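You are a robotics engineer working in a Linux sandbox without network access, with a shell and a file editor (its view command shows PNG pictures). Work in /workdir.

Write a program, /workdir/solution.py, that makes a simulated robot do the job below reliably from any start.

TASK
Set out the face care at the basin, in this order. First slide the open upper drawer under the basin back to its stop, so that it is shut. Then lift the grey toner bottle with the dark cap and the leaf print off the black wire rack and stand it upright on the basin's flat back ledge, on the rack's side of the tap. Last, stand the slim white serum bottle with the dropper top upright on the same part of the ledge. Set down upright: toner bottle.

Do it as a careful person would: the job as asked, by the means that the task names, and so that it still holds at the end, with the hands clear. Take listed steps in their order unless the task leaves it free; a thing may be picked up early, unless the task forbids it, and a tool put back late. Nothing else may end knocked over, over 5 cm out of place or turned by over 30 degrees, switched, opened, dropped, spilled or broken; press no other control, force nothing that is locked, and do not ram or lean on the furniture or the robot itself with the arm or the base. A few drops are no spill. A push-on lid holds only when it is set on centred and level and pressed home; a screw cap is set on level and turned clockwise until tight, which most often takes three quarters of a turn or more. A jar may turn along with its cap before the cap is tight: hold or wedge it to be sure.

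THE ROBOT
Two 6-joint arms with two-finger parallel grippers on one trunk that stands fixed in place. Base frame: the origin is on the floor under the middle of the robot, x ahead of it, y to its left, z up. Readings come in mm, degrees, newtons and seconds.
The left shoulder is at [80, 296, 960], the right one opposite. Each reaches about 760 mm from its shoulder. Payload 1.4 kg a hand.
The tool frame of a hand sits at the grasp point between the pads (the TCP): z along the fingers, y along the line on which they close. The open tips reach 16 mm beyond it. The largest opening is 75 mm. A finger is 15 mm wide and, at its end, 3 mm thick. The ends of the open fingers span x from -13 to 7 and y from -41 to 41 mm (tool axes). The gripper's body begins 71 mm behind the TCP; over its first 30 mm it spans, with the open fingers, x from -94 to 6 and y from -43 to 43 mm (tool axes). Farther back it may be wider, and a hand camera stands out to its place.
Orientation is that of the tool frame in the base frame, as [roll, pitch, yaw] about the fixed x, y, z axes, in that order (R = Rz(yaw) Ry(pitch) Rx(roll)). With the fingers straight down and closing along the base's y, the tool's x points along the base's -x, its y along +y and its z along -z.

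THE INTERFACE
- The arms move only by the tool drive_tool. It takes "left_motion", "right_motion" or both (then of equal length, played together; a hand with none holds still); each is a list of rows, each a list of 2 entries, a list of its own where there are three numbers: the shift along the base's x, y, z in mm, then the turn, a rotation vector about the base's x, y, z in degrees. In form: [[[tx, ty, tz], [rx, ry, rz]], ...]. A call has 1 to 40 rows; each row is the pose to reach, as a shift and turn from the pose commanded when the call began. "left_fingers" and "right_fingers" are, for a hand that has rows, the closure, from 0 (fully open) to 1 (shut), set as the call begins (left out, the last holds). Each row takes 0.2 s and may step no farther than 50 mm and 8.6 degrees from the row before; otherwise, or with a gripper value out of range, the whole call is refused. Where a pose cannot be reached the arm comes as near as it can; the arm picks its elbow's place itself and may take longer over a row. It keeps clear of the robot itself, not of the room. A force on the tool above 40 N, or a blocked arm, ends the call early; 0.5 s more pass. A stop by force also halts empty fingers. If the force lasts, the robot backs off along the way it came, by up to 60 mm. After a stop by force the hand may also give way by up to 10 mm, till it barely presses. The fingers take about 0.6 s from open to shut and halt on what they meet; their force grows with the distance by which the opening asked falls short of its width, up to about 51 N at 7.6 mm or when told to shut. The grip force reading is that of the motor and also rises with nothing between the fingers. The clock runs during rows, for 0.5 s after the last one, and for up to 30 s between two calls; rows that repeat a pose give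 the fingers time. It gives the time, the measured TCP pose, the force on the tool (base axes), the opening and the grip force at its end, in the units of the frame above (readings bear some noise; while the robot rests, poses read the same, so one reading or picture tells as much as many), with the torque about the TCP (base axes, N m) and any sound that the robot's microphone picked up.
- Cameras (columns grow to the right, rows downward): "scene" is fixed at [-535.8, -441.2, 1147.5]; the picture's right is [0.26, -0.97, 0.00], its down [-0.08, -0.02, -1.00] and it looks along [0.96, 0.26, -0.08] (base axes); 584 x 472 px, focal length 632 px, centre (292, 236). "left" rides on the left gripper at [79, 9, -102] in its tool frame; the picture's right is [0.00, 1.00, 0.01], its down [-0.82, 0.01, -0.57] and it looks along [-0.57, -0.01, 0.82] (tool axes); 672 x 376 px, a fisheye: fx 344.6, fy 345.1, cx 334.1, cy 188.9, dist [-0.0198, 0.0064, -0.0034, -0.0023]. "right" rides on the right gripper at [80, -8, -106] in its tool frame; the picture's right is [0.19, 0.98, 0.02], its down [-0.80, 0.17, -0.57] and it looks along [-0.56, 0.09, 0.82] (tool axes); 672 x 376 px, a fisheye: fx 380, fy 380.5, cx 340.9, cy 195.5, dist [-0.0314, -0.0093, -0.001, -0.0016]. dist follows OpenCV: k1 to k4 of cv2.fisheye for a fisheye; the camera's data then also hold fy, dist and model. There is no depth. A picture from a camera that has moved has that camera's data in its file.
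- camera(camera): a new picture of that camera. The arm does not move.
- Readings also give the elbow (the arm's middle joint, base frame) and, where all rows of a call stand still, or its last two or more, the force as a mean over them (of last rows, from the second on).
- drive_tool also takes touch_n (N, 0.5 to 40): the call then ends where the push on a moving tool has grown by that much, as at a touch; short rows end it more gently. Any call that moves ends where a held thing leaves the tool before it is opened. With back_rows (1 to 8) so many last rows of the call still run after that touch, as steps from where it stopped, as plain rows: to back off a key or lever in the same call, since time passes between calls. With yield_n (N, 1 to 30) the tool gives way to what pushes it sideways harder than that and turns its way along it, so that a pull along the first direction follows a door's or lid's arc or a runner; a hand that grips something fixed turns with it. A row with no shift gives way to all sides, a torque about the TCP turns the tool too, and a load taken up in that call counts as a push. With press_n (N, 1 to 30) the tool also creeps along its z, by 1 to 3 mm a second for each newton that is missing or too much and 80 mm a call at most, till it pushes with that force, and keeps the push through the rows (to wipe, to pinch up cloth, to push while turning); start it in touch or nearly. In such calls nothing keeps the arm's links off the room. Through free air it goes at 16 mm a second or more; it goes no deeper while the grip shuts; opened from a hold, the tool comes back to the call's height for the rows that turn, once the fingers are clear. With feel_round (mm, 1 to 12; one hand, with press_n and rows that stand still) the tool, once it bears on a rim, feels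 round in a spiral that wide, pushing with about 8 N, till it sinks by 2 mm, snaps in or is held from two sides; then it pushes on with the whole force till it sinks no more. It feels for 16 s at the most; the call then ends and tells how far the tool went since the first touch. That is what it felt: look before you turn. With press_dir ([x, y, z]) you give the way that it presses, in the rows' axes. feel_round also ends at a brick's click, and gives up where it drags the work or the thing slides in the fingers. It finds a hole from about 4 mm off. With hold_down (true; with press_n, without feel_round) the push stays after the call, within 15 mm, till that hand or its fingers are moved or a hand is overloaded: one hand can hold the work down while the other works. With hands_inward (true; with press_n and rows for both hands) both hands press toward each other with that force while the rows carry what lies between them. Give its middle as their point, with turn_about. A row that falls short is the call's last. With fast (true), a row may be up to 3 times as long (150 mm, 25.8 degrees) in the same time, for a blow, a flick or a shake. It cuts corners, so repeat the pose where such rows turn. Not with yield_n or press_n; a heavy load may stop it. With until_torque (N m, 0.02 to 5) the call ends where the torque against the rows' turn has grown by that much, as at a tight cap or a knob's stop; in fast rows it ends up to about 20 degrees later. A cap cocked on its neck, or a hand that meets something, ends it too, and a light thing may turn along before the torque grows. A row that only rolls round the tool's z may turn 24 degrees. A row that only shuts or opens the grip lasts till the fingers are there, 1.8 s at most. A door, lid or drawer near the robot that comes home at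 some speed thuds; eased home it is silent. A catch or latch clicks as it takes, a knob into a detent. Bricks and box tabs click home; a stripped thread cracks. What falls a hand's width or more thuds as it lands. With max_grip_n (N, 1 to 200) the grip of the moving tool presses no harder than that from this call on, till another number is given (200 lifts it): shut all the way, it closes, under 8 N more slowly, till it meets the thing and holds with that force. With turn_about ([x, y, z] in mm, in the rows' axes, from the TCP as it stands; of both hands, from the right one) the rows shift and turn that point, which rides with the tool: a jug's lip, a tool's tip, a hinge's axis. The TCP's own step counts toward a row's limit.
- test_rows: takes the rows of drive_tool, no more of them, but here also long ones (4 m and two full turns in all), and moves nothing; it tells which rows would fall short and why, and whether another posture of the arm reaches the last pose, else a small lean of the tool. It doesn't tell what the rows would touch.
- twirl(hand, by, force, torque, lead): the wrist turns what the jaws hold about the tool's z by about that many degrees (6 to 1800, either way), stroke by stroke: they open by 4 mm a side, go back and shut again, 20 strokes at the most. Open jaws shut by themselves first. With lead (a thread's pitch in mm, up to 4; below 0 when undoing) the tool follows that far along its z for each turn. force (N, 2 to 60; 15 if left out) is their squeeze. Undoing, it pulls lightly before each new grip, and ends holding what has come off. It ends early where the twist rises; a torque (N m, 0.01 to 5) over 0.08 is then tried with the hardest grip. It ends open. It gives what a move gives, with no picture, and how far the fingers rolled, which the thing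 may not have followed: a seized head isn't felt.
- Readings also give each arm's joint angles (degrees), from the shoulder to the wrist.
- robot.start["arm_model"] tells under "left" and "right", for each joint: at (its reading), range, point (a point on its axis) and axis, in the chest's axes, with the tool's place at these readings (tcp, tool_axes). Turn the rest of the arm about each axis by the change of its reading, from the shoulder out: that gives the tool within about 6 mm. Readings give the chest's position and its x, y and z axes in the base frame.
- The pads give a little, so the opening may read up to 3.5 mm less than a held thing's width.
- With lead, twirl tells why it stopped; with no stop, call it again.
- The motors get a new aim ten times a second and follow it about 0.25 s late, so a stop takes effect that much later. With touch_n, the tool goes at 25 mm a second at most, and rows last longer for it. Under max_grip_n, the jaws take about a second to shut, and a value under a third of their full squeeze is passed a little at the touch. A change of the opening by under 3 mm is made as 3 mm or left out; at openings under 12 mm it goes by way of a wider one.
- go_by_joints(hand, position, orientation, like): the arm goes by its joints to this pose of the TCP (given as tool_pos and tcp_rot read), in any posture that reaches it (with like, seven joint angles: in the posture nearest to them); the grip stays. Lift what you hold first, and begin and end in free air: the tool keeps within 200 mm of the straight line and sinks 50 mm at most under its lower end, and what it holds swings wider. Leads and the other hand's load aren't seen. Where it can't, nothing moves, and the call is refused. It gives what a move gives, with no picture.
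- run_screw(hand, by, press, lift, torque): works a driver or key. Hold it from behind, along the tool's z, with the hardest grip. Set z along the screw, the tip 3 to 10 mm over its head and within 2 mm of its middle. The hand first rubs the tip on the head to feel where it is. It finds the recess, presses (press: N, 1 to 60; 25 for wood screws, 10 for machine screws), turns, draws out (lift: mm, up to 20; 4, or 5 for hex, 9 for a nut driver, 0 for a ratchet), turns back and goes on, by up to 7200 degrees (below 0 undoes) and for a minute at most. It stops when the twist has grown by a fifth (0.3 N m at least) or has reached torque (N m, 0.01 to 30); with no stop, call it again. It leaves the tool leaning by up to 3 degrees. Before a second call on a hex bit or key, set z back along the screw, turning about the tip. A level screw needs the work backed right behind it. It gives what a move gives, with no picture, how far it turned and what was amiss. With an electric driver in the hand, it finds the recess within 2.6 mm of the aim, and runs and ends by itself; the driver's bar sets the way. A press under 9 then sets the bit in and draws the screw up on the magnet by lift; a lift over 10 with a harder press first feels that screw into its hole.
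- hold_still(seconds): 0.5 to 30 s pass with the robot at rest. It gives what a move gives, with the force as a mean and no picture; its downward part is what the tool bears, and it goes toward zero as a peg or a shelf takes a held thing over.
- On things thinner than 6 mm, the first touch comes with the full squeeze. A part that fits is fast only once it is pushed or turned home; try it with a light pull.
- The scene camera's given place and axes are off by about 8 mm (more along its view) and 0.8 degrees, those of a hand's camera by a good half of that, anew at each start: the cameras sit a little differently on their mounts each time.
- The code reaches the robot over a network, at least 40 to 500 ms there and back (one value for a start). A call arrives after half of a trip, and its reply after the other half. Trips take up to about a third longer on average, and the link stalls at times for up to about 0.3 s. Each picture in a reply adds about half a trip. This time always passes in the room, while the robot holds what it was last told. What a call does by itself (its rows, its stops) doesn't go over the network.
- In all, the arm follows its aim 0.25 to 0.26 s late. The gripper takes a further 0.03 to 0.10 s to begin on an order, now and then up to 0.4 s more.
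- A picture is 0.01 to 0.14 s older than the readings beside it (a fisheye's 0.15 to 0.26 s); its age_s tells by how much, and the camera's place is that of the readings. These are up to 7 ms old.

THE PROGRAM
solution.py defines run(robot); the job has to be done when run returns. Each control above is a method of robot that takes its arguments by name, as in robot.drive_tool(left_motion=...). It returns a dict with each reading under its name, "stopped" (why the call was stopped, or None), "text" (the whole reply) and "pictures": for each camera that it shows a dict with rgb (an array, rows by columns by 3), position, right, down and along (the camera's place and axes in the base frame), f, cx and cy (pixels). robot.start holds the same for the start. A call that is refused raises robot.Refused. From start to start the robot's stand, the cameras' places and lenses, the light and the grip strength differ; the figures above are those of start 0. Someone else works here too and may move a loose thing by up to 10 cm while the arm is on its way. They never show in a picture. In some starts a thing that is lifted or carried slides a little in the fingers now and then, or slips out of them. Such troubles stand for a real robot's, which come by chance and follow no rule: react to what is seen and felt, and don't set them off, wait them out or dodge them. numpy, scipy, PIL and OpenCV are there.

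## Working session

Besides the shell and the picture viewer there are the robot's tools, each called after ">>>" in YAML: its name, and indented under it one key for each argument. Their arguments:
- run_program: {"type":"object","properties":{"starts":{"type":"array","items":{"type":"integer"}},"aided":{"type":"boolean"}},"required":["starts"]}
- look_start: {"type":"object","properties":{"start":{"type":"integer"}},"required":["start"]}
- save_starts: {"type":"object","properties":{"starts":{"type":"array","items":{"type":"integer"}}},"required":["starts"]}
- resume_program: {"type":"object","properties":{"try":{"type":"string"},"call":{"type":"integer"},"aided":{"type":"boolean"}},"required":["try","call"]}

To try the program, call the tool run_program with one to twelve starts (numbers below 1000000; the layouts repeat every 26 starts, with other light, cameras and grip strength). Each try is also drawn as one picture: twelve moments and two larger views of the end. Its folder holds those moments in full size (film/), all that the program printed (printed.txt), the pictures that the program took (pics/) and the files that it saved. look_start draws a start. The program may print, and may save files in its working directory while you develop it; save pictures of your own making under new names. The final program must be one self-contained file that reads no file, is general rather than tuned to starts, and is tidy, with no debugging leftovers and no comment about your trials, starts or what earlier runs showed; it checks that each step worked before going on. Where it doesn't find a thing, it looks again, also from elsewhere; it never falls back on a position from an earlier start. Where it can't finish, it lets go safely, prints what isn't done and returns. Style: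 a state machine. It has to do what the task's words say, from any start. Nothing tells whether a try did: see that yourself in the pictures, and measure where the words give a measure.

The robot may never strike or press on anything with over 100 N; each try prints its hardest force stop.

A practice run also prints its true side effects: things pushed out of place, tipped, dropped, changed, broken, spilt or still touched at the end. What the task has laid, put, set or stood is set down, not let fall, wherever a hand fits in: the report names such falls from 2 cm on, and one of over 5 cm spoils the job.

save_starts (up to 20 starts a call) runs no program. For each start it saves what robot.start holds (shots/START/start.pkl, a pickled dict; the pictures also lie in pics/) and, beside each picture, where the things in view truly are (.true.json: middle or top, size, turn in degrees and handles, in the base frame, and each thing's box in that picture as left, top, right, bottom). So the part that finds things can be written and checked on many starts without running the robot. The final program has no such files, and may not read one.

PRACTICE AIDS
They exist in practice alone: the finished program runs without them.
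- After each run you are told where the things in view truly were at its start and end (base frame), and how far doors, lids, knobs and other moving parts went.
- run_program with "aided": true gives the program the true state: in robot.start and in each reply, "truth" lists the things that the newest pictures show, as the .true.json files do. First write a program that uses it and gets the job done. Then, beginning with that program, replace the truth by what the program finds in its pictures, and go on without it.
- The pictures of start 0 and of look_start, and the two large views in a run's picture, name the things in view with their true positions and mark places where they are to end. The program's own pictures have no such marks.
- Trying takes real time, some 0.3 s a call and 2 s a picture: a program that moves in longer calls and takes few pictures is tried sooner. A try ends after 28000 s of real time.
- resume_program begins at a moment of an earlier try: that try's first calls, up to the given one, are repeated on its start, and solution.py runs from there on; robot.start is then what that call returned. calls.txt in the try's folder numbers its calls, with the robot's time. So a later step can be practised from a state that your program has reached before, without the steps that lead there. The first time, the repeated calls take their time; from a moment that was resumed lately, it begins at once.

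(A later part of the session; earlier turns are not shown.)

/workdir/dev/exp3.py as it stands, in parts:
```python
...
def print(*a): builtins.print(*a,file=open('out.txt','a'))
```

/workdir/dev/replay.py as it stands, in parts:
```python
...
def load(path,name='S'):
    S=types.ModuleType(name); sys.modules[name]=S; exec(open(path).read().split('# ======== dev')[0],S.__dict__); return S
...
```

>>> run_program:
  starts: [60,61,62,63,64,65,66,67,69,71]
  aided: true

```text
start 60: the program ran to its end; ended at 284 s after 118 calls; force stops 0; side effects: none; picture: runs/019_start60/film.png
truly, at the start (base frame, mm): upper vanity drawer middle [633.0, 4.0, 597.0], slid to 80.0 (shut 0.0, open 290.0); face toner bottle middle [735.0, -437.0, 1070.0], turned -151.0 degrees; basin ledge top [762.0, -346.0, 846.0], turned -132.0 degrees; face serum bottle middle [656.0, -473.0, 1070.0], turned -162.0 degrees; face cleanser bottle pump middle [354.0, -425.0, 698.0], slid to -0.0 (shut 0.0, open 14.0); hair oil bottle pump middle [422.0, -469.0, 706.0], slid to -0.0 (shut 0.0, open 14.0); door handle middle [517.0, 387.0, 1016.0], turned to -0.0 degrees (shut 0.0, open 40.0); pothos vine middle [568.0, -500.0, 833.0], turned to 0.0 degrees (shut -25.0, open 25.0); face toner bottle middle [405.0, -287.0, 621.0], turned -162.0 degrees; hair mask jar middle [377.0, -352.0, 611.0], turned -162.0 degrees; self tan tube middle [477.0, -361.0, 629.0], turned -157.0 degrees; face cleanser pump bottle middle [355.0, -429.0, 608.0], turned -162.0 degrees; mascara middle [459.0, -433.0, 603.0], turned -132.0 degrees; oak door middle [338.0, 607.0, 994.0], turned to 9.0 degrees (shut 0.0, open 100.0); hair oil pump bottle middle [423.0, -474.0, 612.0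], turned -172.0 degrees; night cream jar middle [304.0, -378.0, 577.0], turned -132.0 degrees
truly, at the end (base frame, mm): upper vanity drawer middle [693.0, -49.0, 597.0], slid to -0.0 (shut 0.0, open 290.0); face toner bottle middle [781.0, -303.0, 906.0], turned -142.0 degrees; basin ledge top [762.0, -346.0, 846.0], turned -132.0 degrees; face serum bottle middle [723.0, -369.0, 905.0], turned -120.0 degrees; travel shampoo bottle middle [719.0, -390.0, 1042.0], turned -146.0 degrees; basin mixer collar middle [880.0, -216.0, 958.0], turned to 90.0 degrees (shut 0.0, open 90.0); basin tap lever middle [881.0, -214.0, 985.0], turned to -0.0 degrees (shut 0.0, open 25.0); basin plug middle [767.0, -118.0, 784.0], slid to -0.0 (shut 0.0, open 18.0); door handle middle [517.0, 387.0, 1016.0], turned to -0.0 degrees (shut 0.0, open 40.0); micellar water bottle middle [699.0, -474.0, 1095.0], turned -125.0 degrees; pothos vine middle [568.0, -500.0, 833.0], turned to 0.0 degrees (shut -25.0, open 25.0); pothos vine middle [570.0, -499.0, 1101.0], turned to 0.0 degrees (shut -25.0, open 25.0); oak door middle [338.0, 607.0, 994.0], turned to 9.0 degrees (shut 0.0, open 100.0); hand cream tube middle [716.0, -288.0, 600.0], turned -133.0 degrees; roll-on middle [754.0, -248.0, 592.0], turned -156.0 degrees; votive candle middle [780.0, -485.0, 1239.0], turned -96.0 degrees
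truly, parts that move: upper vanity drawer slides from 0 (shut) to 290 (open) mm: 80 at the start, -0 to 80 on the way, -0 at the end; face cleanser bottle pump slides from 0 (shut) to 14 (open) mm: -0 at the start, -0 to -0 on the way, -0 at the end; hair oil bottle pump slides from 0 (shut) to 14 (open) mm: -0 at the start, -0 to -0 on the way, -0 at the end; door handle turns from 0 (shut) to 40 (open) degrees: -0 at the start, -0 to -0 on the way, -0 at the end; pothos vine turns from -25 (shut) to 25 (open) degrees: 0 at the start, 0 to 0 on the way, 0 at the end; oak door turns from 0 (shut) to 100 (open) degrees: 9 at the start, 9 to 9 on the way, 9 at the end; pothos vine turns from -25 (shut) to 25 (open) degrees: 0 at the start, 0 to 0 on the way, 0 at the end; pothos vine turns from -25 (shut) to 25 (open) degrees: 0 at the start, 0 to 0 on the way, 0 at the end
The job is done.

start 61: the program ran to its end; ended at 382 s after 157 calls; force stops 0; side effects: none; picture: runs/019_start61/film.png
truly, at the start (base frame, mm): upper vanity drawer middle [687.0, 90.0, 595.0], slid to 80.0 (shut 0.0, open 290.0); face toner bottle middle [777.0, -354.0, 1068.0], turned -154.0 degrees; basin ledge top [806.0, -264.0, 843.0], turned -134.0 degrees; face serum bottle middle [690.0, -379.0, 1066.0], turned -152.0 degrees; face cleanser bottle pump middle [395.0, -331.0, 695.0], slid to -0.0 (shut 0.0, open 14.0); hair oil bottle pump middle [462.0, -377.0, 703.0], slid to -0.0 (shut 0.0, open 14.0); pothos vine middle [607.0, -412.0, 830.0], turned to 0.0 degrees (shut -25.0, open 25.0); hair mask jar middle [421.0, -259.0, 608.0], turned -164.0 degrees; door handle middle [582.0, 476.0, 1013.0], turned to -0.0 degrees (shut 0.0, open 40.0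); face cleanser pump bottle middle [397.0, -335.0, 606.0], turned -164.0 degrees; hair oil pump bottle middle [463.0, -381.0, 610.0], turned -174.0 degrees; self tan tube middle [520.0, -270.0, 626.0], turned -159.0 degrees; mascara middle [500.0, -342.0, 602.0], turned -134.0 degrees; hand cream tube middle [316.0, -333.0, 599.0], turned -164.0 degrees; face toner bottle middle [450.0, -194.0, 610.0], turned -164.0 degrees; night cream jar middle [347.0, -282.0, 575.0], turned -134.0 degrees
truly, at the end (base frame, mm): upper vanity drawer middle [745.0, 35.0, 595.0], slid to -0.0 (shut 0.0, open 290.0); face toner bottle middle [765.0, -306.0, 904.0], turned -123.0 degrees; basin ledge top [806.0, -264.0, 843.0], turned -134.0 degrees; face serum bottle middle [778.0, -251.0, 902.0], turned -97.0 degrees; travel shampoo bottle middle [770.0, -306.0, 1041.0], turned -135.0 degrees; micellar water bottle middle [733.0, -400.0, 1087.0], turned -153.0 degrees; pothos vine middle [607.0, -412.0, 830.0], turned to 0.0 degrees (shut -25.0, open 25.0); basin mixer collar middle [928.0, -137.0, 955.0], turned to 90.0 degrees (shut 0.0, open 90.0); basin plug middle [818.0, -36.0, 781.0], slid to -0.0 (shut 0.0, open 18.0); basin tap lever middle [929.0, -135.0, 982.0], turned to -0.0 degrees (shut 0.0, open 25.0); pothos vine middle [609.0, -412.0, 1098.0], turned to 0.0 degrees (shut -25.0, open 25.0); door handle middle [582.0, 476.0, 1013.0], turned to -0.0 degrees (shut 0.0, open 40.0); hair oil bottle pump middle [462.0, -377.0, 703.0], slid to -0.0 (shut 0.0, open 14.0); self tan tube middle [520.0, -270.0, 626.0], turned -159.0 degrees; hand cream tube middle [764.0, -207.0, 595.0], turned -135.0 degrees; sea shell middle [905.0, -268.0, 1225.0], turned 164.0 degrees
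truly, parts that move: upper vanity drawer slides from 0 (shut) to 290 (open) mm: 80 at the start, -0 to 80 on the way, -0 at the end; face cleanser bottle pump slides from 0 (shut) to 14 (open) mm: -0 at the start, -0 to -0 on the way, -0 at the end; hair oil bottle pump slides from 0 (shut) to 14 (open) mm: -0 at the start, -0 to -0 on the way, -0 at the end; pothos vine turns from -25 (shut) to 25 (open) degrees: 0 at the start, 0 to 0 on the way, 0 at the end; door handle turns from 0 (shut) to 40 (open) degrees: -0 at the start, -0 to -0 on the way, -0 at the end; pothos vine turns from -25 (shut) to 25 (open) degrees: 0 at the start, 0 to 0 on the way, 0 at the end; basin plug slides from 0 (shut) to 18 (open) mm: -0 at the start, -0 to -0 on the way, -0 at the end; oak door turns from 0 (shut) to 100 (open) degrees: 9 at the start, 9 to 9 on the way, 9 at the end
The job is done.

start 62: the program ran to its end; ended at 299 s after 121 calls; force stops 0; side effects: none; picture: runs/019_start62/film.png
truly, at the start (base frame, mm): upper vanity drawer middle [559.0, 111.0, 602.0], slid to 80.0 (shut 0.0, open 290.0); face toner bottle middle [655.0, -331.0, 1075.0], turned -153.0 degrees; basin ledge top [682.0, -242.0, 850.0], turned -133.0 degrees; face serum bottle middle [571.0, -374.0, 1075.0], turned -146.0 degrees; pothos vine middle [485.0, -392.0, 838.0], turned to 0.0 degrees (shut -25.0, open 25.0); hair oil bottle pump middle [340.0, -359.0, 711.0], slid to -0.0 (shut 0.0, open 14.0); face cleanser bottle pump middle [273.0, -314.0, 703.0], slid to -0.0 (shut 0.0, open 14.0); door handle middle [449.0, 495.0, 1021.0], turned to -0.0 degrees (shut 0.0, open 40.0); pothos vine middle [487.0, -392.0, 1106.0], turned to 0.0 degrees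 (shut -25.0, open 25.0); self tan tube middle [397.0, -252.0, 630.0], turned -158.0 degrees; mascara middle [378.0, -324.0, 607.0], turned -133.0 degrees; hair oil pump bottle middle [341.0, -364.0, 617.0], turned -173.0 degrees; travel shampoo bottle middle [635.0, -285.0, 1049.0], turned 179.0 degrees; hair mask jar middle [297.0, -242.0, 612.0], turned -163.0 degrees; micellar water bottle middle [610.0, -345.0, 1098.0], turned -122.0 degrees; face cleanser pump bottle middle [274.0, -318.0, 613.0], turned -163.0 degrees
truly, at the end (base frame, mm): upper vanity drawer middle [617.0, 56.0, 602.0], slid to -0.0 (shut 0.0, open 290.0); face toner bottle middle [714.0, -204.0, 911.0], turned -145.0 degrees; basin ledge top [682.0, -242.0, 850.0], turned -133.0 degrees; face serum bottle middle [673.0, -250.0, 911.0], turned -142.0 degrees; travel shampoo bottle middle [635.0, -285.0, 1049.0], turned 179.0 degrees; door handle middle [449.0, 495.0, 1021.0], turned to -0.0 degrees (shut 0.0, open 40.0); micellar water bottle middle [610.0, -345.0, 1098.0], turned -122.0 degrees; basin mixer collar middle [802.0, -114.0, 962.0], turned to 90.0 degrees (shut 0.0, open 90.0); basin tap lever middle [803.0, -111.0, 990.0], turned to -0.0 degrees (shut 0.0, open 25.0); basin plug middle [691.0, -14.0, 789.0], slid to -0.0 (shut 0.0, open 18.0); pothos vine middle [487.0, -392.0, 1106.0], turned to 0.0 degrees (shut -25.0, open 25.0); pothos vine middle [485.0, -392.0, 838.0], turned to 0.0 degrees (shut -25.0, open 25.0); sea shell middle [791.0, -248.0, 1249.0], turned -43.0 degrees; self tan tube middle [397.0, -252.0, 630.0], turned -158.0 degrees; hair oil bottle pump middle [340.0, -359.0, 711.0], slid to -0.0 (shut 0.0, open 14.0); marble tumbler middle [849.0, -205.0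, 1270.0], turned -133.0 degrees
truly, parts that move: upper vanity drawer slides from 0 (shut) to 290 (open) mm: 80 at the start, -0 to 80 on the way, -0 at the end; pothos vine turns from -25 (shut) to 25 (open) degrees: 0 at the start, 0 to 0 on the way, 0 at the end; hair oil bottle pump slides from 0 (shut) to 14 (open) mm: -0 at the start, -0 to -0 on the way, -0 at the end; face cleanser bottle pump slides from 0 (shut) to 14 (open) mm: -0 at the start, -0 to -0 on the way, -0 at the end; door handle turns from 0 (shut) to 40 (open) degrees: -0 at the start, -0 to -0 on the way, -0 at the end; pothos vine turns from -25 (shut) to 25 (open) degrees: 0 at the start, 0 to 0 on the way, 0 at the end; basin tap lever turns from 0 (shut) to 25 (open) degrees: -0 at the start, -0 to -0 on the way, -0 at the end; basin mixer collar turns from 0 (shut) to 90 (open) degrees: 90 at the start, 90 to 90 on the way, 90 at the end
The job is done.

start 63: the program ran to its end; ended at 486 s after 195 calls; force stops 0; side effects: none; picture: runs/019_start63/film.png
truly, at the start (base frame, mm): upper vanity drawer middle [506.0, 88.0, 595.0], slid to 80.0 (shut 0.0, open 290.0); face toner bottle middle [604.0, -354.0, 1064.0], turned -153.0 degrees; basin ledge top [631.0, -263.0, 843.0], turned -133.0 degrees; face serum bottle middle [518.0, -393.0, 1067.0], turned -141.0 degrees; pothos vine middle [435.0, -415.0, 830.0], turned to 0.0 degrees (shut -25.0, open 25.0); hair oil bottle pump middle [290.0, -383.0, 704.0], slid to -0.0 (shut 0.0, open 14.0); face cleanser bottle pump middle [222.0, -338.0, 696.0], slid to -0.0 (shut 0.0, open 14.0); door handle middle [395.0, 472.0, 1014.0], turned to -0.0 degrees (shut 0.0, open 40.0); self tan tube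 middle [346.0, -275.0, 629.0], turned -158.0 degrees; pothos vine middle [437.0, -415.0, 1099.0], turned to 0.0 degrees (shut -25.0, open 25.0); hair mask jar middle [246.0, -265.0, 605.0], turned -163.0 degrees; mascara middle [327.0, -347.0, 599.0], turned -133.0 degrees; hair oil pump bottle middle [290.0, -387.0, 610.0], turned -173.0 degrees; face cleanser pump bottle middle [223.0, -342.0, 606.0], turned -163.0 degrees; face toner bottle middle [275.0, -200.0, 613.0], turned -163.0 degrees; travel shampoo bottle middle [589.0, -305.0, 1041.0], turned -160.0 degrees
truly, at the end (base frame, mm): upper vanity drawer middle [565.0, 34.0, 595.0], slid to -0.0 (shut 0.0, open 290.0); face toner bottle middle [666.0, -228.0, 900.0], turned -138.0 degrees; basin ledge top [631.0, -263.0, 843.0], turned -133.0 degrees; face serum bottle middle [614.0, -259.0, 903.0], turned -133.0 degrees; travel shampoo bottle middle [589.0, -305.0, 1041.0], turned -160.0 degrees; door handle middle [395.0, 472.0, 1014.0], turned to -0.0 degrees (shut 0.0, open 40.0); basin mixer collar middle [751.0, -135.0, 955.0], turned to 90.0 degrees (shut 0.0, open 90.0); basin tap lever middle [752.0, -133.0, 983.0], turned to -0.0 degrees (shut 0.0, open 25.0); basin plug middle [639.0, -36.0, 782.0], slid to -0.0 (shut 0.0, open 18.0); micellar water bottle middle [562.0, -375.0, 1089.0], turned -157.0 degrees; pothos vine middle [437.0, -415.0, 1099.0], turned to 0.0 degrees (shut -25.0, open 25.0); pothos vine middle [435.0, -415.0, 830.0], turned to 0.0 degrees (shut -25.0, open 25.0); potted fern middle [713.0, -332.0, 1310.0], turned -83.0 degrees; sea shell middle [792.0, -306.0, 1241.0], turned -68.0 degrees; self tan tube middle [346.0, -275.0, 629.0], turned -158.0 degrees; hair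 oil bottle pump middle [290.0, -383.0, 704.0], slid to -0.0 (shut 0.0, open 14.0)
truly, parts that move: upper vanity drawer slides from 0 (shut) to 290 (open) mm: 80 at the start, -0 to 80 on the way, -0 at the end; pothos vine turns from -25 (shut) to 25 (open) degrees: 0 at the start, 0 to 0 on the way, 0 at the end; hair oil bottle pump slides from 0 (shut) to 14 (open) mm: -0 at the start, -0 to -0 on the way, -0 at the end; face cleanser bottle pump slides from 0 (shut) to 14 (open) mm: -0 at the start, -0 to -0 on the way, -0 at the end; door handle turns from 0 (shut) to 40 (open) degrees: -0 at the start, -0 to -0 on the way, -0 at the end; pothos vine turns from -25 (shut) to 25 (open) degrees: 0 at the start, 0 to 0 on the way, 0 at the end; basin tap lever turns from 0 (shut) to 25 (open) degrees: -0 at the start, -0 to -0 on the way, -0 at the end; basin mixer collar turns from 0 (shut) to 90 (open) degrees: 90 at the start, 90 to 90 on the way, 90 at the end
lift: the serum has slid in the fingers and is put back for a new grip
lift: the serum has slid in the fingers and is put back for a new grip
The job is done.

start 64: the program ran to its end; ended at 306 s after 128 calls; force stops 0; side effects: none; picture: runs/019_start64/film.png
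truly, at the start (base frame, mm): upper vanity drawer middle [554.0, -45.0, 607.0], slid to 80.0 (shut 0.0, open 290.0); face toner bottle middle [597.0, -496.0, 1077.0], turned -159.0 degrees; basin ledge top [636.0, -409.0, 855.0], turned -139.0 degrees; face serum bottle middle [514.0, -519.0, 1079.0], turned -171.0 degrees; door handle middle [489.0, 350.0, 1026.0], turned to -0.0 degrees (shut 0.0, open 40.0); pothos vine middle [423.0, -536.0, 842.0], turned to 0.0 degrees (shut -25.0, open 25.0); hair oil bottle pump middle [283.0, -487.0, 716.0], slid to -0.0 (shut 0.0, open 14.0); self tan tube middle [351.0, -386.0, 633.0], turned -164.0 degrees; face cleanser bottle pump middle [220.0, -434.0, 708.0], slid to -0.0 (shut 0.0, open 14.0); face toner bottle middle [289.0, -304.0, 631.0], turned -169.0 degrees; travel shampoo bottle middle [591.0, -448.0, 1052.0], turned 177.0 degrees; hair mask jar middle [253.0, -365.0, 619.0], turned -169.0 degrees; basin plug middle [671.0, -184.0, 794.0], slid to -0.0 (shut 0.0, open 18.0); hand cream tube middle [543.0, -282.0, 609.0], turned -141.0 degrees; pothos vine middle [425.0, -536.0, 1110.0], turned to 0.0 degrees (shut -25.0, open 25.0); mascara middle [324.0, -456.0, 608.0], turned -139.0 degrees
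truly, at the end (base frame, mm): upper vanity drawer middle [606.0, -106.0, 607.0], slid to 0.0 (shut 0.0, open 290.0); face toner bottle middle [677.0, -386.0, 912.0], turned -138.0 degrees; basin ledge top [636.0, -409.0, 855.0], turned -139.0 degrees; face serum bottle middle [621.0, -423.0, 915.0], turned 175.0 degrees; travel shampoo bottle middle [591.0, -448.0, 1052.0], turned 177.0 degrees; door handle middle [489.0, 350.0, 1026.0], turned to -0.0 degrees (shut 0.0, open 40.0); micellar water bottle middle [556.0, -529.0, 1105.0], turned 143.0 degrees; pothos vine middle [425.0, -536.0, 1110.0], turned to 0.0 degrees (shut -25.0, open 25.0); basin mixer collar middle [770.0, -296.0, 967.0], turned to 90.0 degrees (shut 0.0, open 90.0); basin tap lever middle [771.0, -294.0, 994.0], turned to -0.0 degrees (shut 0.0, open 25.0); pothos vine middle [423.0, -536.0, 842.0], turned to 0.0 degrees (shut -25.0, open 25.0); basin plug middle [671.0, -184.0, 794.0], slid to -0.0 (shut 0.0, open 18.0); sea shell middle [699.0, -464.0, 1238.0], turned -152.0 degrees; oak door middle [340.0, 591.0, 1003.0], turned to 9.0 degrees (shut 0.0, open 100.0); self tan tube middle [351.0, -386.0, 633.0], turned -164.0 degrees; hand cream tube middle [598.0, -346.0, 609.0], turned -141.0 degrees
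truly, parts that move: upper vanity drawer slides from 0 (shut) to 290 (open) mm: 80 at the start, 0 to 80 on the way, 0 at the end; door handle turns from 0 (shut) to 40 (open) degrees: -0 at the start, -0 to -0 on the way, -0 at the end; pothos vine turns from -25 (shut) to 25 (open) degrees: 0 at the start, 0 to 0 on the way, 0 at the end; hair oil bottle pump slides from 0 (shut) to 14 (open) mm: -0 at the start, -0 to -0 on the way, -0 at the end; face cleanser bottle pump slides from 0 (shut) to 14 (open) mm: -0 at the start, -0 to -0 on the way, -0 at the end; basin plug slides from 0 (shut) to 18 (open) mm: -0 at the start, -0 to -0 on the way, -0 at the end; pothos vine turns from -25 (shut) to 25 (open) degrees: 0 at the start, 0 to 0 on the way, 0 at the end; basin tap lever turns from 0 (shut) to 25 (open) degrees: -0 at the start, -0 to -0 on the way, -0 at the end
The job is done.

start 65: the program ran to its end; ended at 283 s after 122 calls; force stops 0; side effects: none; picture: runs/019_start65/film.png
truly, at the start (base frame, mm): upper vanity drawer middle [557.0, 69.0, 605.0], slid to 80.0 (shut 0.0, open 290.0); face toner bottle middle [684.0, -367.0, 1077.0], turned -148.0 degrees; basin ledge top [706.0, -274.0, 853.0], turned -129.0 degrees; face serum bottle middle [603.0, -407.0, 1077.0], turned -155.0 degrees; pothos vine middle [520.0, -438.0, 840.0], turned to 0.0 degrees (shut -25.0, open 25.0); hair oil bottle pump middle [373.0, -416.0, 713.0], slid to -0.0 (shut 0.0, open 14.0); face cleanser bottle pump middle [302.0, -376.0, 705.0], slid to -0.0 (shut 0.0, open 14.0); door handle middle [420.0, 444.0, 1023.0], turned to -0.0 degrees (shut 0.0, open 40.0); self tan tube middle [422.0, -305.0, 640.0], turned -154.0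 degrees; face toner bottle middle [345.0, -235.0, 624.0], turned -159.0 degrees; hair mask jar middle [322.0, -302.0, 611.0], turned -159.0 degrees; mascara middle [408.0, -378.0, 605.0], turned -129.0 degrees; pothos vine middle [522.0, -438.0, 1108.0], turned to 0.0 degrees (shut -25.0, open 25.0); hair oil pump bottle middle [374.0, -421.0, 620.0], turned -169.0 degrees; face cleanser pump bottle middle [304.0, -380.0, 616.0], turned -159.0 degrees; travel shampoo bottle middle [668.0, -321.0, 1050.0], turned 176.0 degrees
truly, at the end (base frame, mm): upper vanity drawer middle [619.0, 19.0, 605.0], slid to -0.0 (shut 0.0, open 290.0); face toner bottle middle [732.0, -234.0, 912.0], turned -135.0 degrees; basin ledge top [706.0, -274.0, 853.0], turned -129.0 degrees; face serum bottle middle [691.0, -275.0, 913.0], turned -145.0 degrees; travel shampoo bottle middle [668.0, -321.0, 1050.0], turned 176.0 degrees; door handle middle [420.0, 444.0, 1023.0], turned to -0.0 degrees (shut 0.0, open 40.0); micellar water bottle middle [648.0, -394.0, 1099.0], turned -149.0 degrees; pothos vine middle [520.0, -438.0, 840.0], turned to 0.0 degrees (shut -25.0, open 25.0); pothos vine middle [522.0, -438.0, 1108.0], turned to 0.0 degrees (shut -25.0, open 25.0); basin plug middle [698.0, -46.0, 791.0], slid to -0.0 (shut 0.0, open 18.0); basin mixer collar middle [816.0, -138.0, 965.0], turned to 90.0 degrees (shut 0.0, open 90.0); basin tap lever middle [817.0, -135.0, 992.0], turned to -0.0 degrees (shut 0.0, open 25.0); hair oil bottle pump middle [373.0, -416.0, 713.0], slid to -0.0 (shut 0.0, open 14.0); self tan tube middle [422.0, -305.0, 640.0], turned -154.0 degrees; face cleanser bottle pump middle [302.0, -376.0, 705.0], slid to -0.0 (shut 0.0, open 14.0); hand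 cream tube middle [661.0, -222.0, 611.0], turned -130.0 degrees
truly, parts that move: upper vanity drawer slides from 0 (shut) to 290 (open) mm: 80 at the start, -0 to 80 on the way, -0 at the end; pothos vine turns from -25 (shut) to 25 (open) degrees: 0 at the start, 0 to 0 on the way, 0 at the end; hair oil bottle pump slides from 0 (shut) to 14 (open) mm: -0 at the start, -0 to -0 on the way, -0 at the end; face cleanser bottle pump slides from 0 (shut) to 14 (open) mm: -0 at the start, -0 to -0 on the way, -0 at the end; door handle turns from 0 (shut) to 40 (open) degrees: -0 at the start, -0 to -0 on the way, -0 at the end; pothos vine turns from -25 (shut) to 25 (open) degrees: 0 at the start, 0 to 0 on the way, 0 at the end; oak door turns from 0 (shut) to 100 (open) degrees: 9 at the start, 9 to 9 on the way, 9 at the end; basin tap lever turns from 0 (shut) to 25 (open) degrees: -0 at the start, -0 to -0 on the way, -0 at the end
The job is done.

start 66: the program ran to its end; ended at 278 s after 120 calls; force stops 0; side effects: none; picture: runs/019_start66/film.png
truly, at the start (base frame, mm): upper vanity drawer middle [649.0, -98.0, 608.0], slid to 80.0 (shut 0.0, open 290.0); face toner bottle middle [703.0, -546.0, 1079.0], turned -156.0 degrees; basin ledge top [738.0, -460.0, 856.0], turned -138.0 degrees; face serum bottle middle [609.0, -571.0, 1080.0], turned -169.0 degrees; face cleanser bottle pump middle [323.0, -492.0, 708.0], slid to -0.0 (shut 0.0, open 14.0); face toner bottle middle [389.0, -361.0, 629.0], turned -168.0 degrees; oak door middle [425.0, 535.0, 1004.0], turned to 9.0 degrees (shut 0.0, open 100.0); hair oil bottle pump middle [386.0, -544.0, 716.0], slid to -0.0 (shut 0.0, open 14.0); self tan tube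 middle [452.0, -443.0, 643.0], turned -163.0 degrees; hair mask jar middle [354.0, -423.0, 614.0], turned -168.0 degrees; door handle middle [578.0, 296.0, 1026.0], turned to -0.0 degrees (shut 0.0, open 40.0); pothos vine middle [527.0, -591.0, 843.0], turned to 0.0 degrees (shut -25.0, open 25.0); face cleanser pump bottle middle [324.0, -497.0, 619.0], turned -168.0 degrees; mascara middle [426.0, -513.0, 612.0], turned -138.0 degrees; night cream jar middle [278.0, -439.0, 586.0], turned -138.0 degrees; hair oil pump bottle middle [386.0, -548.0, 623.0], turned -178.0 degrees
truly, at the end (base frame, mm): upper vanity drawer middle [702.0, -157.0, 608.0], slid to -0.0 (shut 0.0, open 290.0); face toner bottle middle [775.0, -428.0, 915.0], turned -143.0 degrees; basin ledge top [738.0, -460.0, 856.0], turned -138.0 degrees; face serum bottle middle [713.0, -463.0, 916.0], turned -171.0 degrees; travel shampoo bottle middle [696.0, -497.0, 1054.0], turned -150.0 degrees; micellar water bottle middle [658.0, -571.0, 1100.0], turned 179.0 degrees; pothos vine middle [527.0, -591.0, 843.0], turned to 0.0 degrees (shut -25.0, open 25.0); basin mixer collar middle [870.0, -345.0, 968.0], turned to 90.0 degrees (shut 0.0, open 90.0); pothos vine middle [529.0, -591.0, 1111.0], turned to 0.0 degrees (shut -25.0, open 25.0); basin tap lever middle [871.0, -343.0, 995.0], turned to -0.0 degrees (shut 0.0, open 25.0); basin plug middle [769.0, -235.0, 794.0], slid to -0.0 (shut 0.0, open 18.0); oak door middle [425.0, 535.0, 1004.0], turned to 9.0 degrees (shut 0.0, open 100.0); door handle middle [578.0, 296.0, 1026.0], turned to -0.0 degrees (shut 0.0, open 40.0); hair oil bottle pump middle [386.0, -544.0, 716.0], slid to -0.0 (shut 0.0, open 14.0); hand cream tube middle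 [702.0, -402.0, 612.0], turned -140.0 degrees; sea shell middle [838.0, -487.0, 1255.0], turned -48.0 degrees
truly, parts that move: upper vanity drawer slides from 0 (shut) to 290 (open) mm: 80 at the start, -0 to 80 on the way, -0 at the end; face cleanser bottle pump slides from 0 (shut) to 14 (open) mm: -0 at the start, -0 to -0 on the way, -0 at the end; oak door turns from 0 (shut) to 100 (open) degrees: 9 at the start, 9 to 9 on the way, 9 at the end; hair oil bottle pump slides from 0 (shut) to 14 (open) mm: -0 at the start, -0 to -0 on the way, -0 at the end; door handle turns from 0 (shut) to 40 (open) degrees: -0 at the start, -0 to -0 on the way, -0 at the end; pothos vine turns from -25 (shut) to 25 (open) degrees: 0 at the start, 0 to 0 on the way, 0 at the end; pothos vine turns from -25 (shut) to 25 (open) degrees: 0 at the start, 0 to 0 on the way, 0 at the end; pothos vine turns from -25 (shut) to 25 (open) degrees: 0 at the start, 0 to 0 on the way, 0 at the end
The job is done.

start 67: the program ran to its end; ended at 344 s after 135 calls; force stops 0; side effects: none; picture: runs/019_start67/film.png
truly, at the start (base frame, mm): upper vanity drawer middle [418.0, 38.0, 611.0], slid to 80.0 (shut 0.0, open 290.0); face toner bottle middle [549.0, -397.0, 1083.0], turned -148.0 degrees; basin ledge top [569.0, -304.0, 859.0], turned -128.0 degrees; face serum bottle middle [475.0, -446.0, 1087.0], turned -163.0 degrees; pothos vine middle [385.0, -469.0, 846.0], turned to 0.0 degrees (shut -25.0, open 25.0); hair oil bottle pump middle [237.0, -448.0, 720.0], slid to -0.0 (shut 0.0, open 14.0); face cleanser bottle pump middle [166.0, -408.0, 712.0], slid to -0.0 (shut 0.0, open 14.0); self tan tube middle [285.0, -336.0, 647.0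], turned -153.0 degrees; door handle middle [278.0, 412.0, 1030.0], turned to -0.0 degrees (shut 0.0, open 40.0); face toner bottle middle [209.0, -267.0, 631.0], turned -158.0 degrees; travel shampoo bottle middle [530.0, -349.0, 1056.0], turned -109.0 degrees; hair mask jar middle [185.0, -334.0, 617.0], turned -158.0 degrees; mascara middle [272.0, -410.0, 614.0], turned -128.0 degrees; pothos vine middle [387.0, -469.0, 1114.0], turned to 0.0 degrees (shut -25.0, open 25.0); hair oil pump bottle middle [238.0, -452.0, 626.0], turned -168.0 degrees; micellar water bottle middle [508.0, -418.0, 1108.0], turned -147.0 degrees
truly, at the end (base frame, mm): upper vanity drawer middle [481.0, -12.0, 611.0], slid to -0.0 (shut 0.0, open 290.0); face toner bottle middle [609.0, -273.0, 918.0], turned -123.0 degrees; basin ledge top [569.0, -304.0, 859.0], turned -128.0 degrees; face serum bottle middle [558.0, -295.0, 922.0], turned -167.0 degrees; travel shampoo bottle middle [530.0, -349.0, 1056.0], turned -109.0 degrees; basin mixer collar middle [679.0, -167.0, 971.0], turned to 90.0 degrees (shut 0.0, open 90.0); basin tap lever middle [680.0, -164.0, 998.0], turned to -0.0 degrees (shut 0.0, open 25.0); basin plug middle [560.0, -76.0, 798.0], slid to -0.0 (shut 0.0, open 18.0); micellar water bottle middle [508.0, -418.0, 1108.0], turned -147.0 degrees; door handle middle [278.0, 412.0, 1030.0], turned to -0.0 degrees (shut 0.0, open 40.0); pothos vine middle [385.0, -469.0, 846.0], turned to 0.0 degrees (shut -25.0, open 25.0); pothos vine middle [387.0, -469.0, 1114.0], turned to 0.0 degrees (shut -25.0, open 25.0); sea shell middle [685.0, -318.0, 1241.0], turned 175.0 degrees; self tan tube middle [285.0, -336.0, 647.0], turned -153.0 degrees; hair oil bottle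 pump middle [237.0, -448.0, 720.0], slid to -0.0 (shut 0.0, open 14.0); marble tumbler middle [732.0, -254.0, 1279.0], turned -128.0 degrees
truly, parts that move: upper vanity drawer slides from 0 (shut) to 290 (open) mm: 80 at the start, -0 to 80 on the way, -0 at the end; pothos vine turns from -25 (shut) to 25 (open) degrees: 0 at the start, 0 to 0 on the way, 0 at the end; hair oil bottle pump slides from 0 (shut) to 14 (open) mm: -0 at the start, -0 to -0 on the way, -0 at the end; face cleanser bottle pump slides from 0 (shut) to 14 (open) mm: -0 at the start, -0 to -0 on the way, -0 at the end; door handle turns from 0 (shut) to 40 (open) degrees: -0 at the start, -0 to -0 on the way, -0 at the end; pothos vine turns from -25 (shut) to 25 (open) degrees: 0 at the start, 0 to 0 on the way, 0 at the end; basin plug slides from 0 (shut) to 18 (open) mm: -0 at the start, -0 to -0 on the way, -0 at the end; basin tap lever turns from 0 (shut) to 25 (open) degrees: -0 at the start, -0 to -0 on the way, -0 at the end
The job is done.

start 69: the program ran to its end; ended at 352 s after 155 calls; force stops 0; side effects: none; picture: runs/019_start69/film.png
truly, at the start (base frame, mm): upper vanity drawer middle [639.0, 34.0, 604.0], slid to 80.0 (shut 0.0, open 290.0); face toner bottle middle [751.0, -405.0, 1074.0], turned -153.0 degrees; basin ledge top [776.0, -313.0, 852.0], turned -131.0 degrees; face serum bottle middle [668.0, -435.0, 1076.0], turned -139.0 degrees; face cleanser bottle pump middle [370.0, -401.0, 704.0], slid to -0.0 (shut 0.0, open 14.0); door handle middle [514.0, 414.0, 1022.0], turned to -0.0 degrees (shut 0.0, open 40.0); hair oil bottle pump middle [439.0, -444.0, 712.0], slid to -0.0 (shut 0.0, open 14.0); pothos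 vine middle [585.0, -471.0, 839.0], turned to 0.0 degrees (shut -25.0, open 25.0); face toner bottle middle [417.0, -262.0, 627.0], turned -161.0 degrees; hair mask jar middle [391.0, -328.0, 612.0], turned -161.0 degrees; self tan tube middle [491.0, -334.0, 642.0], turned -156.0 degrees; face cleanser pump bottle middle [371.0, -406.0, 614.0], turned -161.0 degrees; mascara middle [475.0, -407.0, 608.0], turned -131.0 degrees; hair oil pump bottle middle [440.0, -448.0, 618.0], turned -171.0 degrees; night cream jar middle [318.0, -355.0, 584.0], turned -131.0 degrees; hand cream tube middle [291.0, -408.0, 607.0], turned -161.0 degrees
truly, at the end (base frame, mm): upper vanity drawer middle [700.0, -18.0, 604.0], slid to -0.0 (shut 0.0, open 290.0); face toner bottle middle [793.0, -252.0, 909.0], turned -133.0 degrees; basin ledge top [776.0, -313.0, 852.0], turned -131.0 degrees; face serum bottle middle [730.0, -344.0, 911.0], turned -97.0 degrees; travel shampoo bottle middle [723.0, -380.0, 1049.0], turned -178.0 degrees; door handle middle [514.0, 414.0, 1022.0], turned to -0.0 degrees (shut 0.0, open 40.0); pothos vine middle [585.0, -471.0, 839.0], turned to 0.0 degrees (shut -25.0, open 25.0); pothos vine middle [587.0, -471.0, 1107.0], turned to 0.0 degrees (shut -25.0, open 25.0); micellar water bottle middle [711.0, -451.0, 1102.0], turned -148.0 degrees; basin mixer collar middle [891.0, -180.0, 964.0], turned to 90.0 degrees (shut 0.0, open 90.0); basin tap lever middle [892.0, -178.0, 991.0], turned to -0.0 degrees (shut 0.0, open 25.0); basin plug middle [776.0, -85.0, 790.0], slid to -0.0 (shut 0.0, open 18.0); hair oil bottle pump middle [439.0, -444.0, 712.0], slid to -0.0 (shut 0.0, open 14.0); self tan tube middle [491.0, -334.0, 642.0], turned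 -156.0 degrees; oak door middle [330.0, 630.0, 1000.0], turned to 9.0 degrees (shut 0.0, open 100.0); face cleanser bottle pump middle [370.0, -401.0, 704.0], slid to -0.0 (shut 0.0, open 14.0)
truly, parts that move: upper vanity drawer slides from 0 (shut) to 290 (open) mm: 80 at the start, 0 to 80 on the way, -0 at the end; face cleanser bottle pump slides from 0 (shut) to 14 (open) mm: -0 at the start, -0 to -0 on the way, -0 at the end; door handle turns from 0 (shut) to 40 (open) degrees: -0 at the start, -0 to -0 on the way, -0 at the end; hair oil bottle pump slides from 0 (shut) to 14 (open) mm: -0 at the start, -0 to -0 on the way, -0 at the end; pothos vine turns from -25 (shut) to 25 (open) degrees: 0 at the start, 0 to 0 on the way, 0 at the end; pothos vine turns from -25 (shut) to 25 (open) degrees: 0 at the start, 0 to 0 on the way, 0 at the end; pothos vine turns from -25 (shut) to 25 (open) degrees: 0 at the start, 0 to 0 on the way, 0 at the end; oak door turns from 0 (shut) to 100 (open) degrees: 9 at the start, 9 to 9 on the way, 9 at the end
The job is done.

start 71: the program ran to its end; ended at 384 s after 152 calls; force stops 0; side effects: none; picture: runs/019_start71/film.png
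truly, at the start (base frame, mm): upper vanity drawer middle [669.0, 86.0, 605.0], slid to 80.0 (shut 0.0, open 290.0); face toner bottle middle [777.0, -355.0, 1078.0], turned -151.0 degrees; basin ledge top [803.0, -262.0, 853.0], turned -131.0 degrees; face serum bottle middle [701.0, -388.0, 1078.0], turned -150.0 degrees; face cleanser bottle pump middle [395.0, -346.0, 706.0], slid to -0.0 (shut 0.0, open 14.0); hair oil bottle pump middle [464.0, -390.0, 714.0], slid to -0.0 (shut 0.0, open 14.0); pothos vine middle [610.0, -418.0, 841.0], turned to 0.0 degrees (shut -25.0, open 25.0); door handle middle [548.0, 467.0, 1024.0], turned to -0.0 degrees (shut 0.0, open 40.0); hair mask jar middle [418.0, -274.0, 617.0], turned -161.0 degrees; face cleanser pump bottle middle [397.0, -351.0, 616.0], turned -161.0 degrees; self tan tube middle [518.0, -281.0, 638.0], turned -156.0 degrees; face toner bottle middle [445.0, -208.0, 621.0], turned -161.0 degrees; hair oil pump bottle middle [465.0, -394.0, 620.0], turned -171.0 degrees; hand cream tube middle [316.0, -352.0, 613.0], turned -161.0 degrees; mascara middle [501.0, -354.0, 607.0], turned -131.0 degrees; night cream jar middle [345.0, -300.0, 584.0], turned -131.0 degrees
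truly, at the end (base frame, mm): upper vanity drawer middle [729.0, 34.0, 605.0], slid to 0.0 (shut 0.0, open 290.0); face toner bottle middle [767.0, -307.0, 913.0], turned -125.0 degrees; basin ledge top [803.0, -262.0, 853.0], turned -131.0 degrees; face serum bottle middle [772.0, -252.0, 913.0], turned -92.0 degrees; travel shampoo bottle middle [746.0, -331.0, 1050.0], turned 166.0 degrees; pothos vine middle [610.0, -418.0, 841.0], turned to 0.0 degrees (shut -25.0, open 25.0); micellar water bottle middle [734.0, -403.0, 1101.0], turned -149.0 degrees; door handle middle [548.0, 467.0, 1024.0], turned to -0.0 degrees (shut 0.0, open 40.0); pothos vine middle [612.0, -418.0, 1109.0], turned to 0.0 degrees (shut -25.0, open 25.0); basin mixer collar middle [919.0, -131.0, 965.0], turned to 90.0 degrees (shut 0.0, open 90.0); basin tap lever middle [920.0, -128.0, 993.0], turned to -0.0 degrees (shut 0.0, open 25.0); basin plug middle [805.0, -35.0, 792.0], slid to -0.0 (shut 0.0, open 18.0); hair oil bottle pump middle [464.0, -390.0, 714.0], slid to -0.0 (shut 0.0, open 14.0); self tan tube middle [518.0, -281.0, 638.0], turned -156.0 degrees; hand cream tube middle [759.0, -208.0, 610.0], turned -132.0 degrees; sea shell middle [902.0, -263.0, 1236.0], turned 167.0 degrees
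truly, parts that move: upper vanity drawer slides from 0 (shut) to 290 (open) mm: 80 at the start, 0 to 80 on the way, 0 at the end; face cleanser bottle pump slides from 0 (shut) to 14 (open) mm: -0 at the start, -0 to -0 on the way, -0 at the end; hair oil bottle pump slides from 0 (shut) to 14 (open) mm: -0 at the start, -0 to -0 on the way, -0 at the end; pothos vine turns from -25 (shut) to 25 (open) degrees: 0 at the start, 0 to 0 on the way, 0 at the end; door handle turns from 0 (shut) to 40 (open) degrees: -0 at the start, -0 to -0 on the way, -0 at the end; pothos vine turns from -25 (shut) to 25 (open) degrees: 0 at the start, 0 to 0 on the way, 0 at the end; pothos vine turns from -25 (shut) to 25 (open) degrees: 0 at the start, 0 to 0 on the way, 0 at the end; pothos vine turns from -25 (shut) to 25 (open) degrees: -0 at the start, -0 to -0 on the way, -0 at the end
The job is done.
```

```bash
cd /workdir/dev && python3 sm.py 019 61 63 69 71 60; cat > moved.py <<'E'
import pickle,glob,sys,numpy as np
for r in sorted(glob.glob(f'/workdir/runs/{sys.argv[1]}/rec.pkl')):
    R=pickle.load(open(r,'rb')); a={}; b={}; le=None
    for n,k,x in R:
        for t in x.get('truth',[]):
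            if t['name']=='basin ledge': le=t
            if t['name'].endswith('bottle') and t['centre'][2]>760 and t['name'].split()[1] in('water','shampoo','toner','serum'): a.setdefault(t['name'],t); b[t['name']]=t
    o=[]
    for n in a:
        d=np.linalg.norm(np.subtract(a[n]['centre'],b[n]['centre']))
        if 'face' in n:
            y=np.radians(le['yaw']); p=np.subtract(b[n]['centre'],le['top'])[:2]@[[np.cos(y),-np.sin(y)],[np.sin(y),np.cos(y)]]
            o.append(f"{n[5]} margin {min(80-abs(p[0]),45-abs(p[1]))-b[n]['size'][0]/2:.0f}")
        elif d>1: o.append(f"{n[:3]} {d:.0f}mm {(b[n]['yaw']-a[n]['yaw']+180)%360-180:.0f}deg")
    print(r.split('/')[-2],*o)
E
python3 moved.py '01[679]_*'
```

```text
== 019_start60
pushF8 
  | g22.2 e-0.5 T(0.84,-0.1,0.2) s0.1 ft[72. 40. 164.9] 
  | g38.3 T(0.60,-0.,-2.) l-1.2 lift{ton: 3} c-1.1 carry{ton: 2} T(0.72,-0.1,-2.2) s1.1 ft[-47.6 -10.3 2.9] set_d{ton: 3} relea{ton: 3} 
  | g24.4 T(0.88,-0.1,0.) l-0.5 c-0.2 T(1.04,-0.1,-0.1) s2.8 ft[42.5 -13.8 -2.8]
== 019_start61
pushF14 
  | g22.2 T(0.69,-1.1,0.7) ft[148.7 42.1 163.3] 
  | g21.3 e0.8 T(1.06,0.4,-0.1) s1.2 ft[99. 23.4 163.8] 
  | g37.5 T(0.69,-1.2,0.3) l1.5 c-0.8 T(0.74,-0.4,-0.7) s2.4 ft[56.3 0.5 2.6] 
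  | g24.3 T(0.98,-0.2,-0.) l-0.3 c-0.7 T(0.73,-0.4,-0.1) s0.9 ft[9.7 -29.7 -0.9]
== 019_start63
pushF13 
  | g21.8 e-0.1 T(1.14,-0.7,0.8) s1.3 ft[66.7 39.1 163.7] set_d{ton: 2} relea{ton: 2} 
  | g38.1 T(0.68,-0.3,-0.5) l0.1 c-4.1 T(0.90,-3.6,0.3) s0.6 ft[-49.3 2. -0.6] 
  | g25.5 T(0.68,-49.1,-1.2) l lift{ser: 2} T(1.01,-49.1,-2.) s ft[171.4 6.6 165.5] set_d{ser: 3} relea{ser: 3} 
  | g25.5 T(0.97,-23.7,0.4) l-22.7 T(1.15,-23.6,0.3) s1.3 ft[168.7 9.4 163.2] 
  | g25.2 T(0.93,0.5,-0.6) l c T(1.09,0.9,-0.5) s ft[7.5 -12.6 0.5]
== 019_start69
pushF8 
  | g22.7 T(0.82,-1.,0.3) ft[148.4 40.3 161.2] 
  | g26.8 T(0.74,-0.3,-0.8) ft[84.8 3.8 161.8] 
  | g36.1 T(0.59,-4.7,-7.2) l0.5 T(0.93,-5.,-7.6) l2.7 lift{ton: 7} c-1.2 carry{ton: 8} T(0.79,-4.6,-7.5) s ft[-58.3 -22.6 -2. ] set_d{ton: 8} relea{ton: 7} 
  | g24.4 T(0.95,-0.5,-0.1) l0.7 c0.1 T(0.93,-0.,0.2) s2.5 ft[53.2 -14.3 -2.5]
== 019_start71
pushF10 
  | g23.2 T(0.75,1.4,0.1) ft[149.3 44. 164.5] 
  | g13.8 T(0.58,0.6,0.3) ft[88.7 2.5 163.6] set_d{sha: 2} relea{sha: 2} 
  | g38.1 T(0.36,0.,0.) l0.9 c1.7 T(0.17,0.,0.) s4.5 ft[57.3 1.4 -3.5] 
  | g24.3 T(0.95,0.9,-0.4) l1.2 c0.3 T(0.83,0.8,-0.6) s-0.5 ft[9.9 -28.7 0.5]
016_start29 t margin 0 s margin 4
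016_start30 t margin 13 s margin 15
016_start40 t margin 11 s margin 14
016_start42 t margin 16 s margin -104
016_start44 t margin 11 s margin 14 mic 2mm 0deg
016_start45 t margin 3 s margin 1 tra 26mm -1deg mic 18mm 1deg
017_start42 t margin -1 s margin 2 mic 1mm 1deg
017_start47 t margin 11 s margin 17
017_start48 t margin 11 s margin 32
017_start49 t margin 12 s margin 18
017_start50 t margin 11 s margin 31
017_start51 t margin 10 s margin 29
017_start57 t margin 10 s margin 30
017_start58 t margin 11 s margin 13
019_start60 t margin 9 s margin 19
019_start61 t margin 1 s margin 3 mic 22mm 1deg
019_start62 t margin 10 s margin 31
019_start63 t margin 10 s margin 16
019_start64 t margin 13 s margin 31
019_start65 t margin 12 s margin 20
019_start66 t margin 11 s margin 17
019_start67 t margin 11 s margin 18
019_start69 t margin -2 s margin 13 tra 29mm 0deg mic 20mm 3deg
019_start71 t margin 2 s margin 2 tra 26mm 0deg mic 21mm 1deg
```

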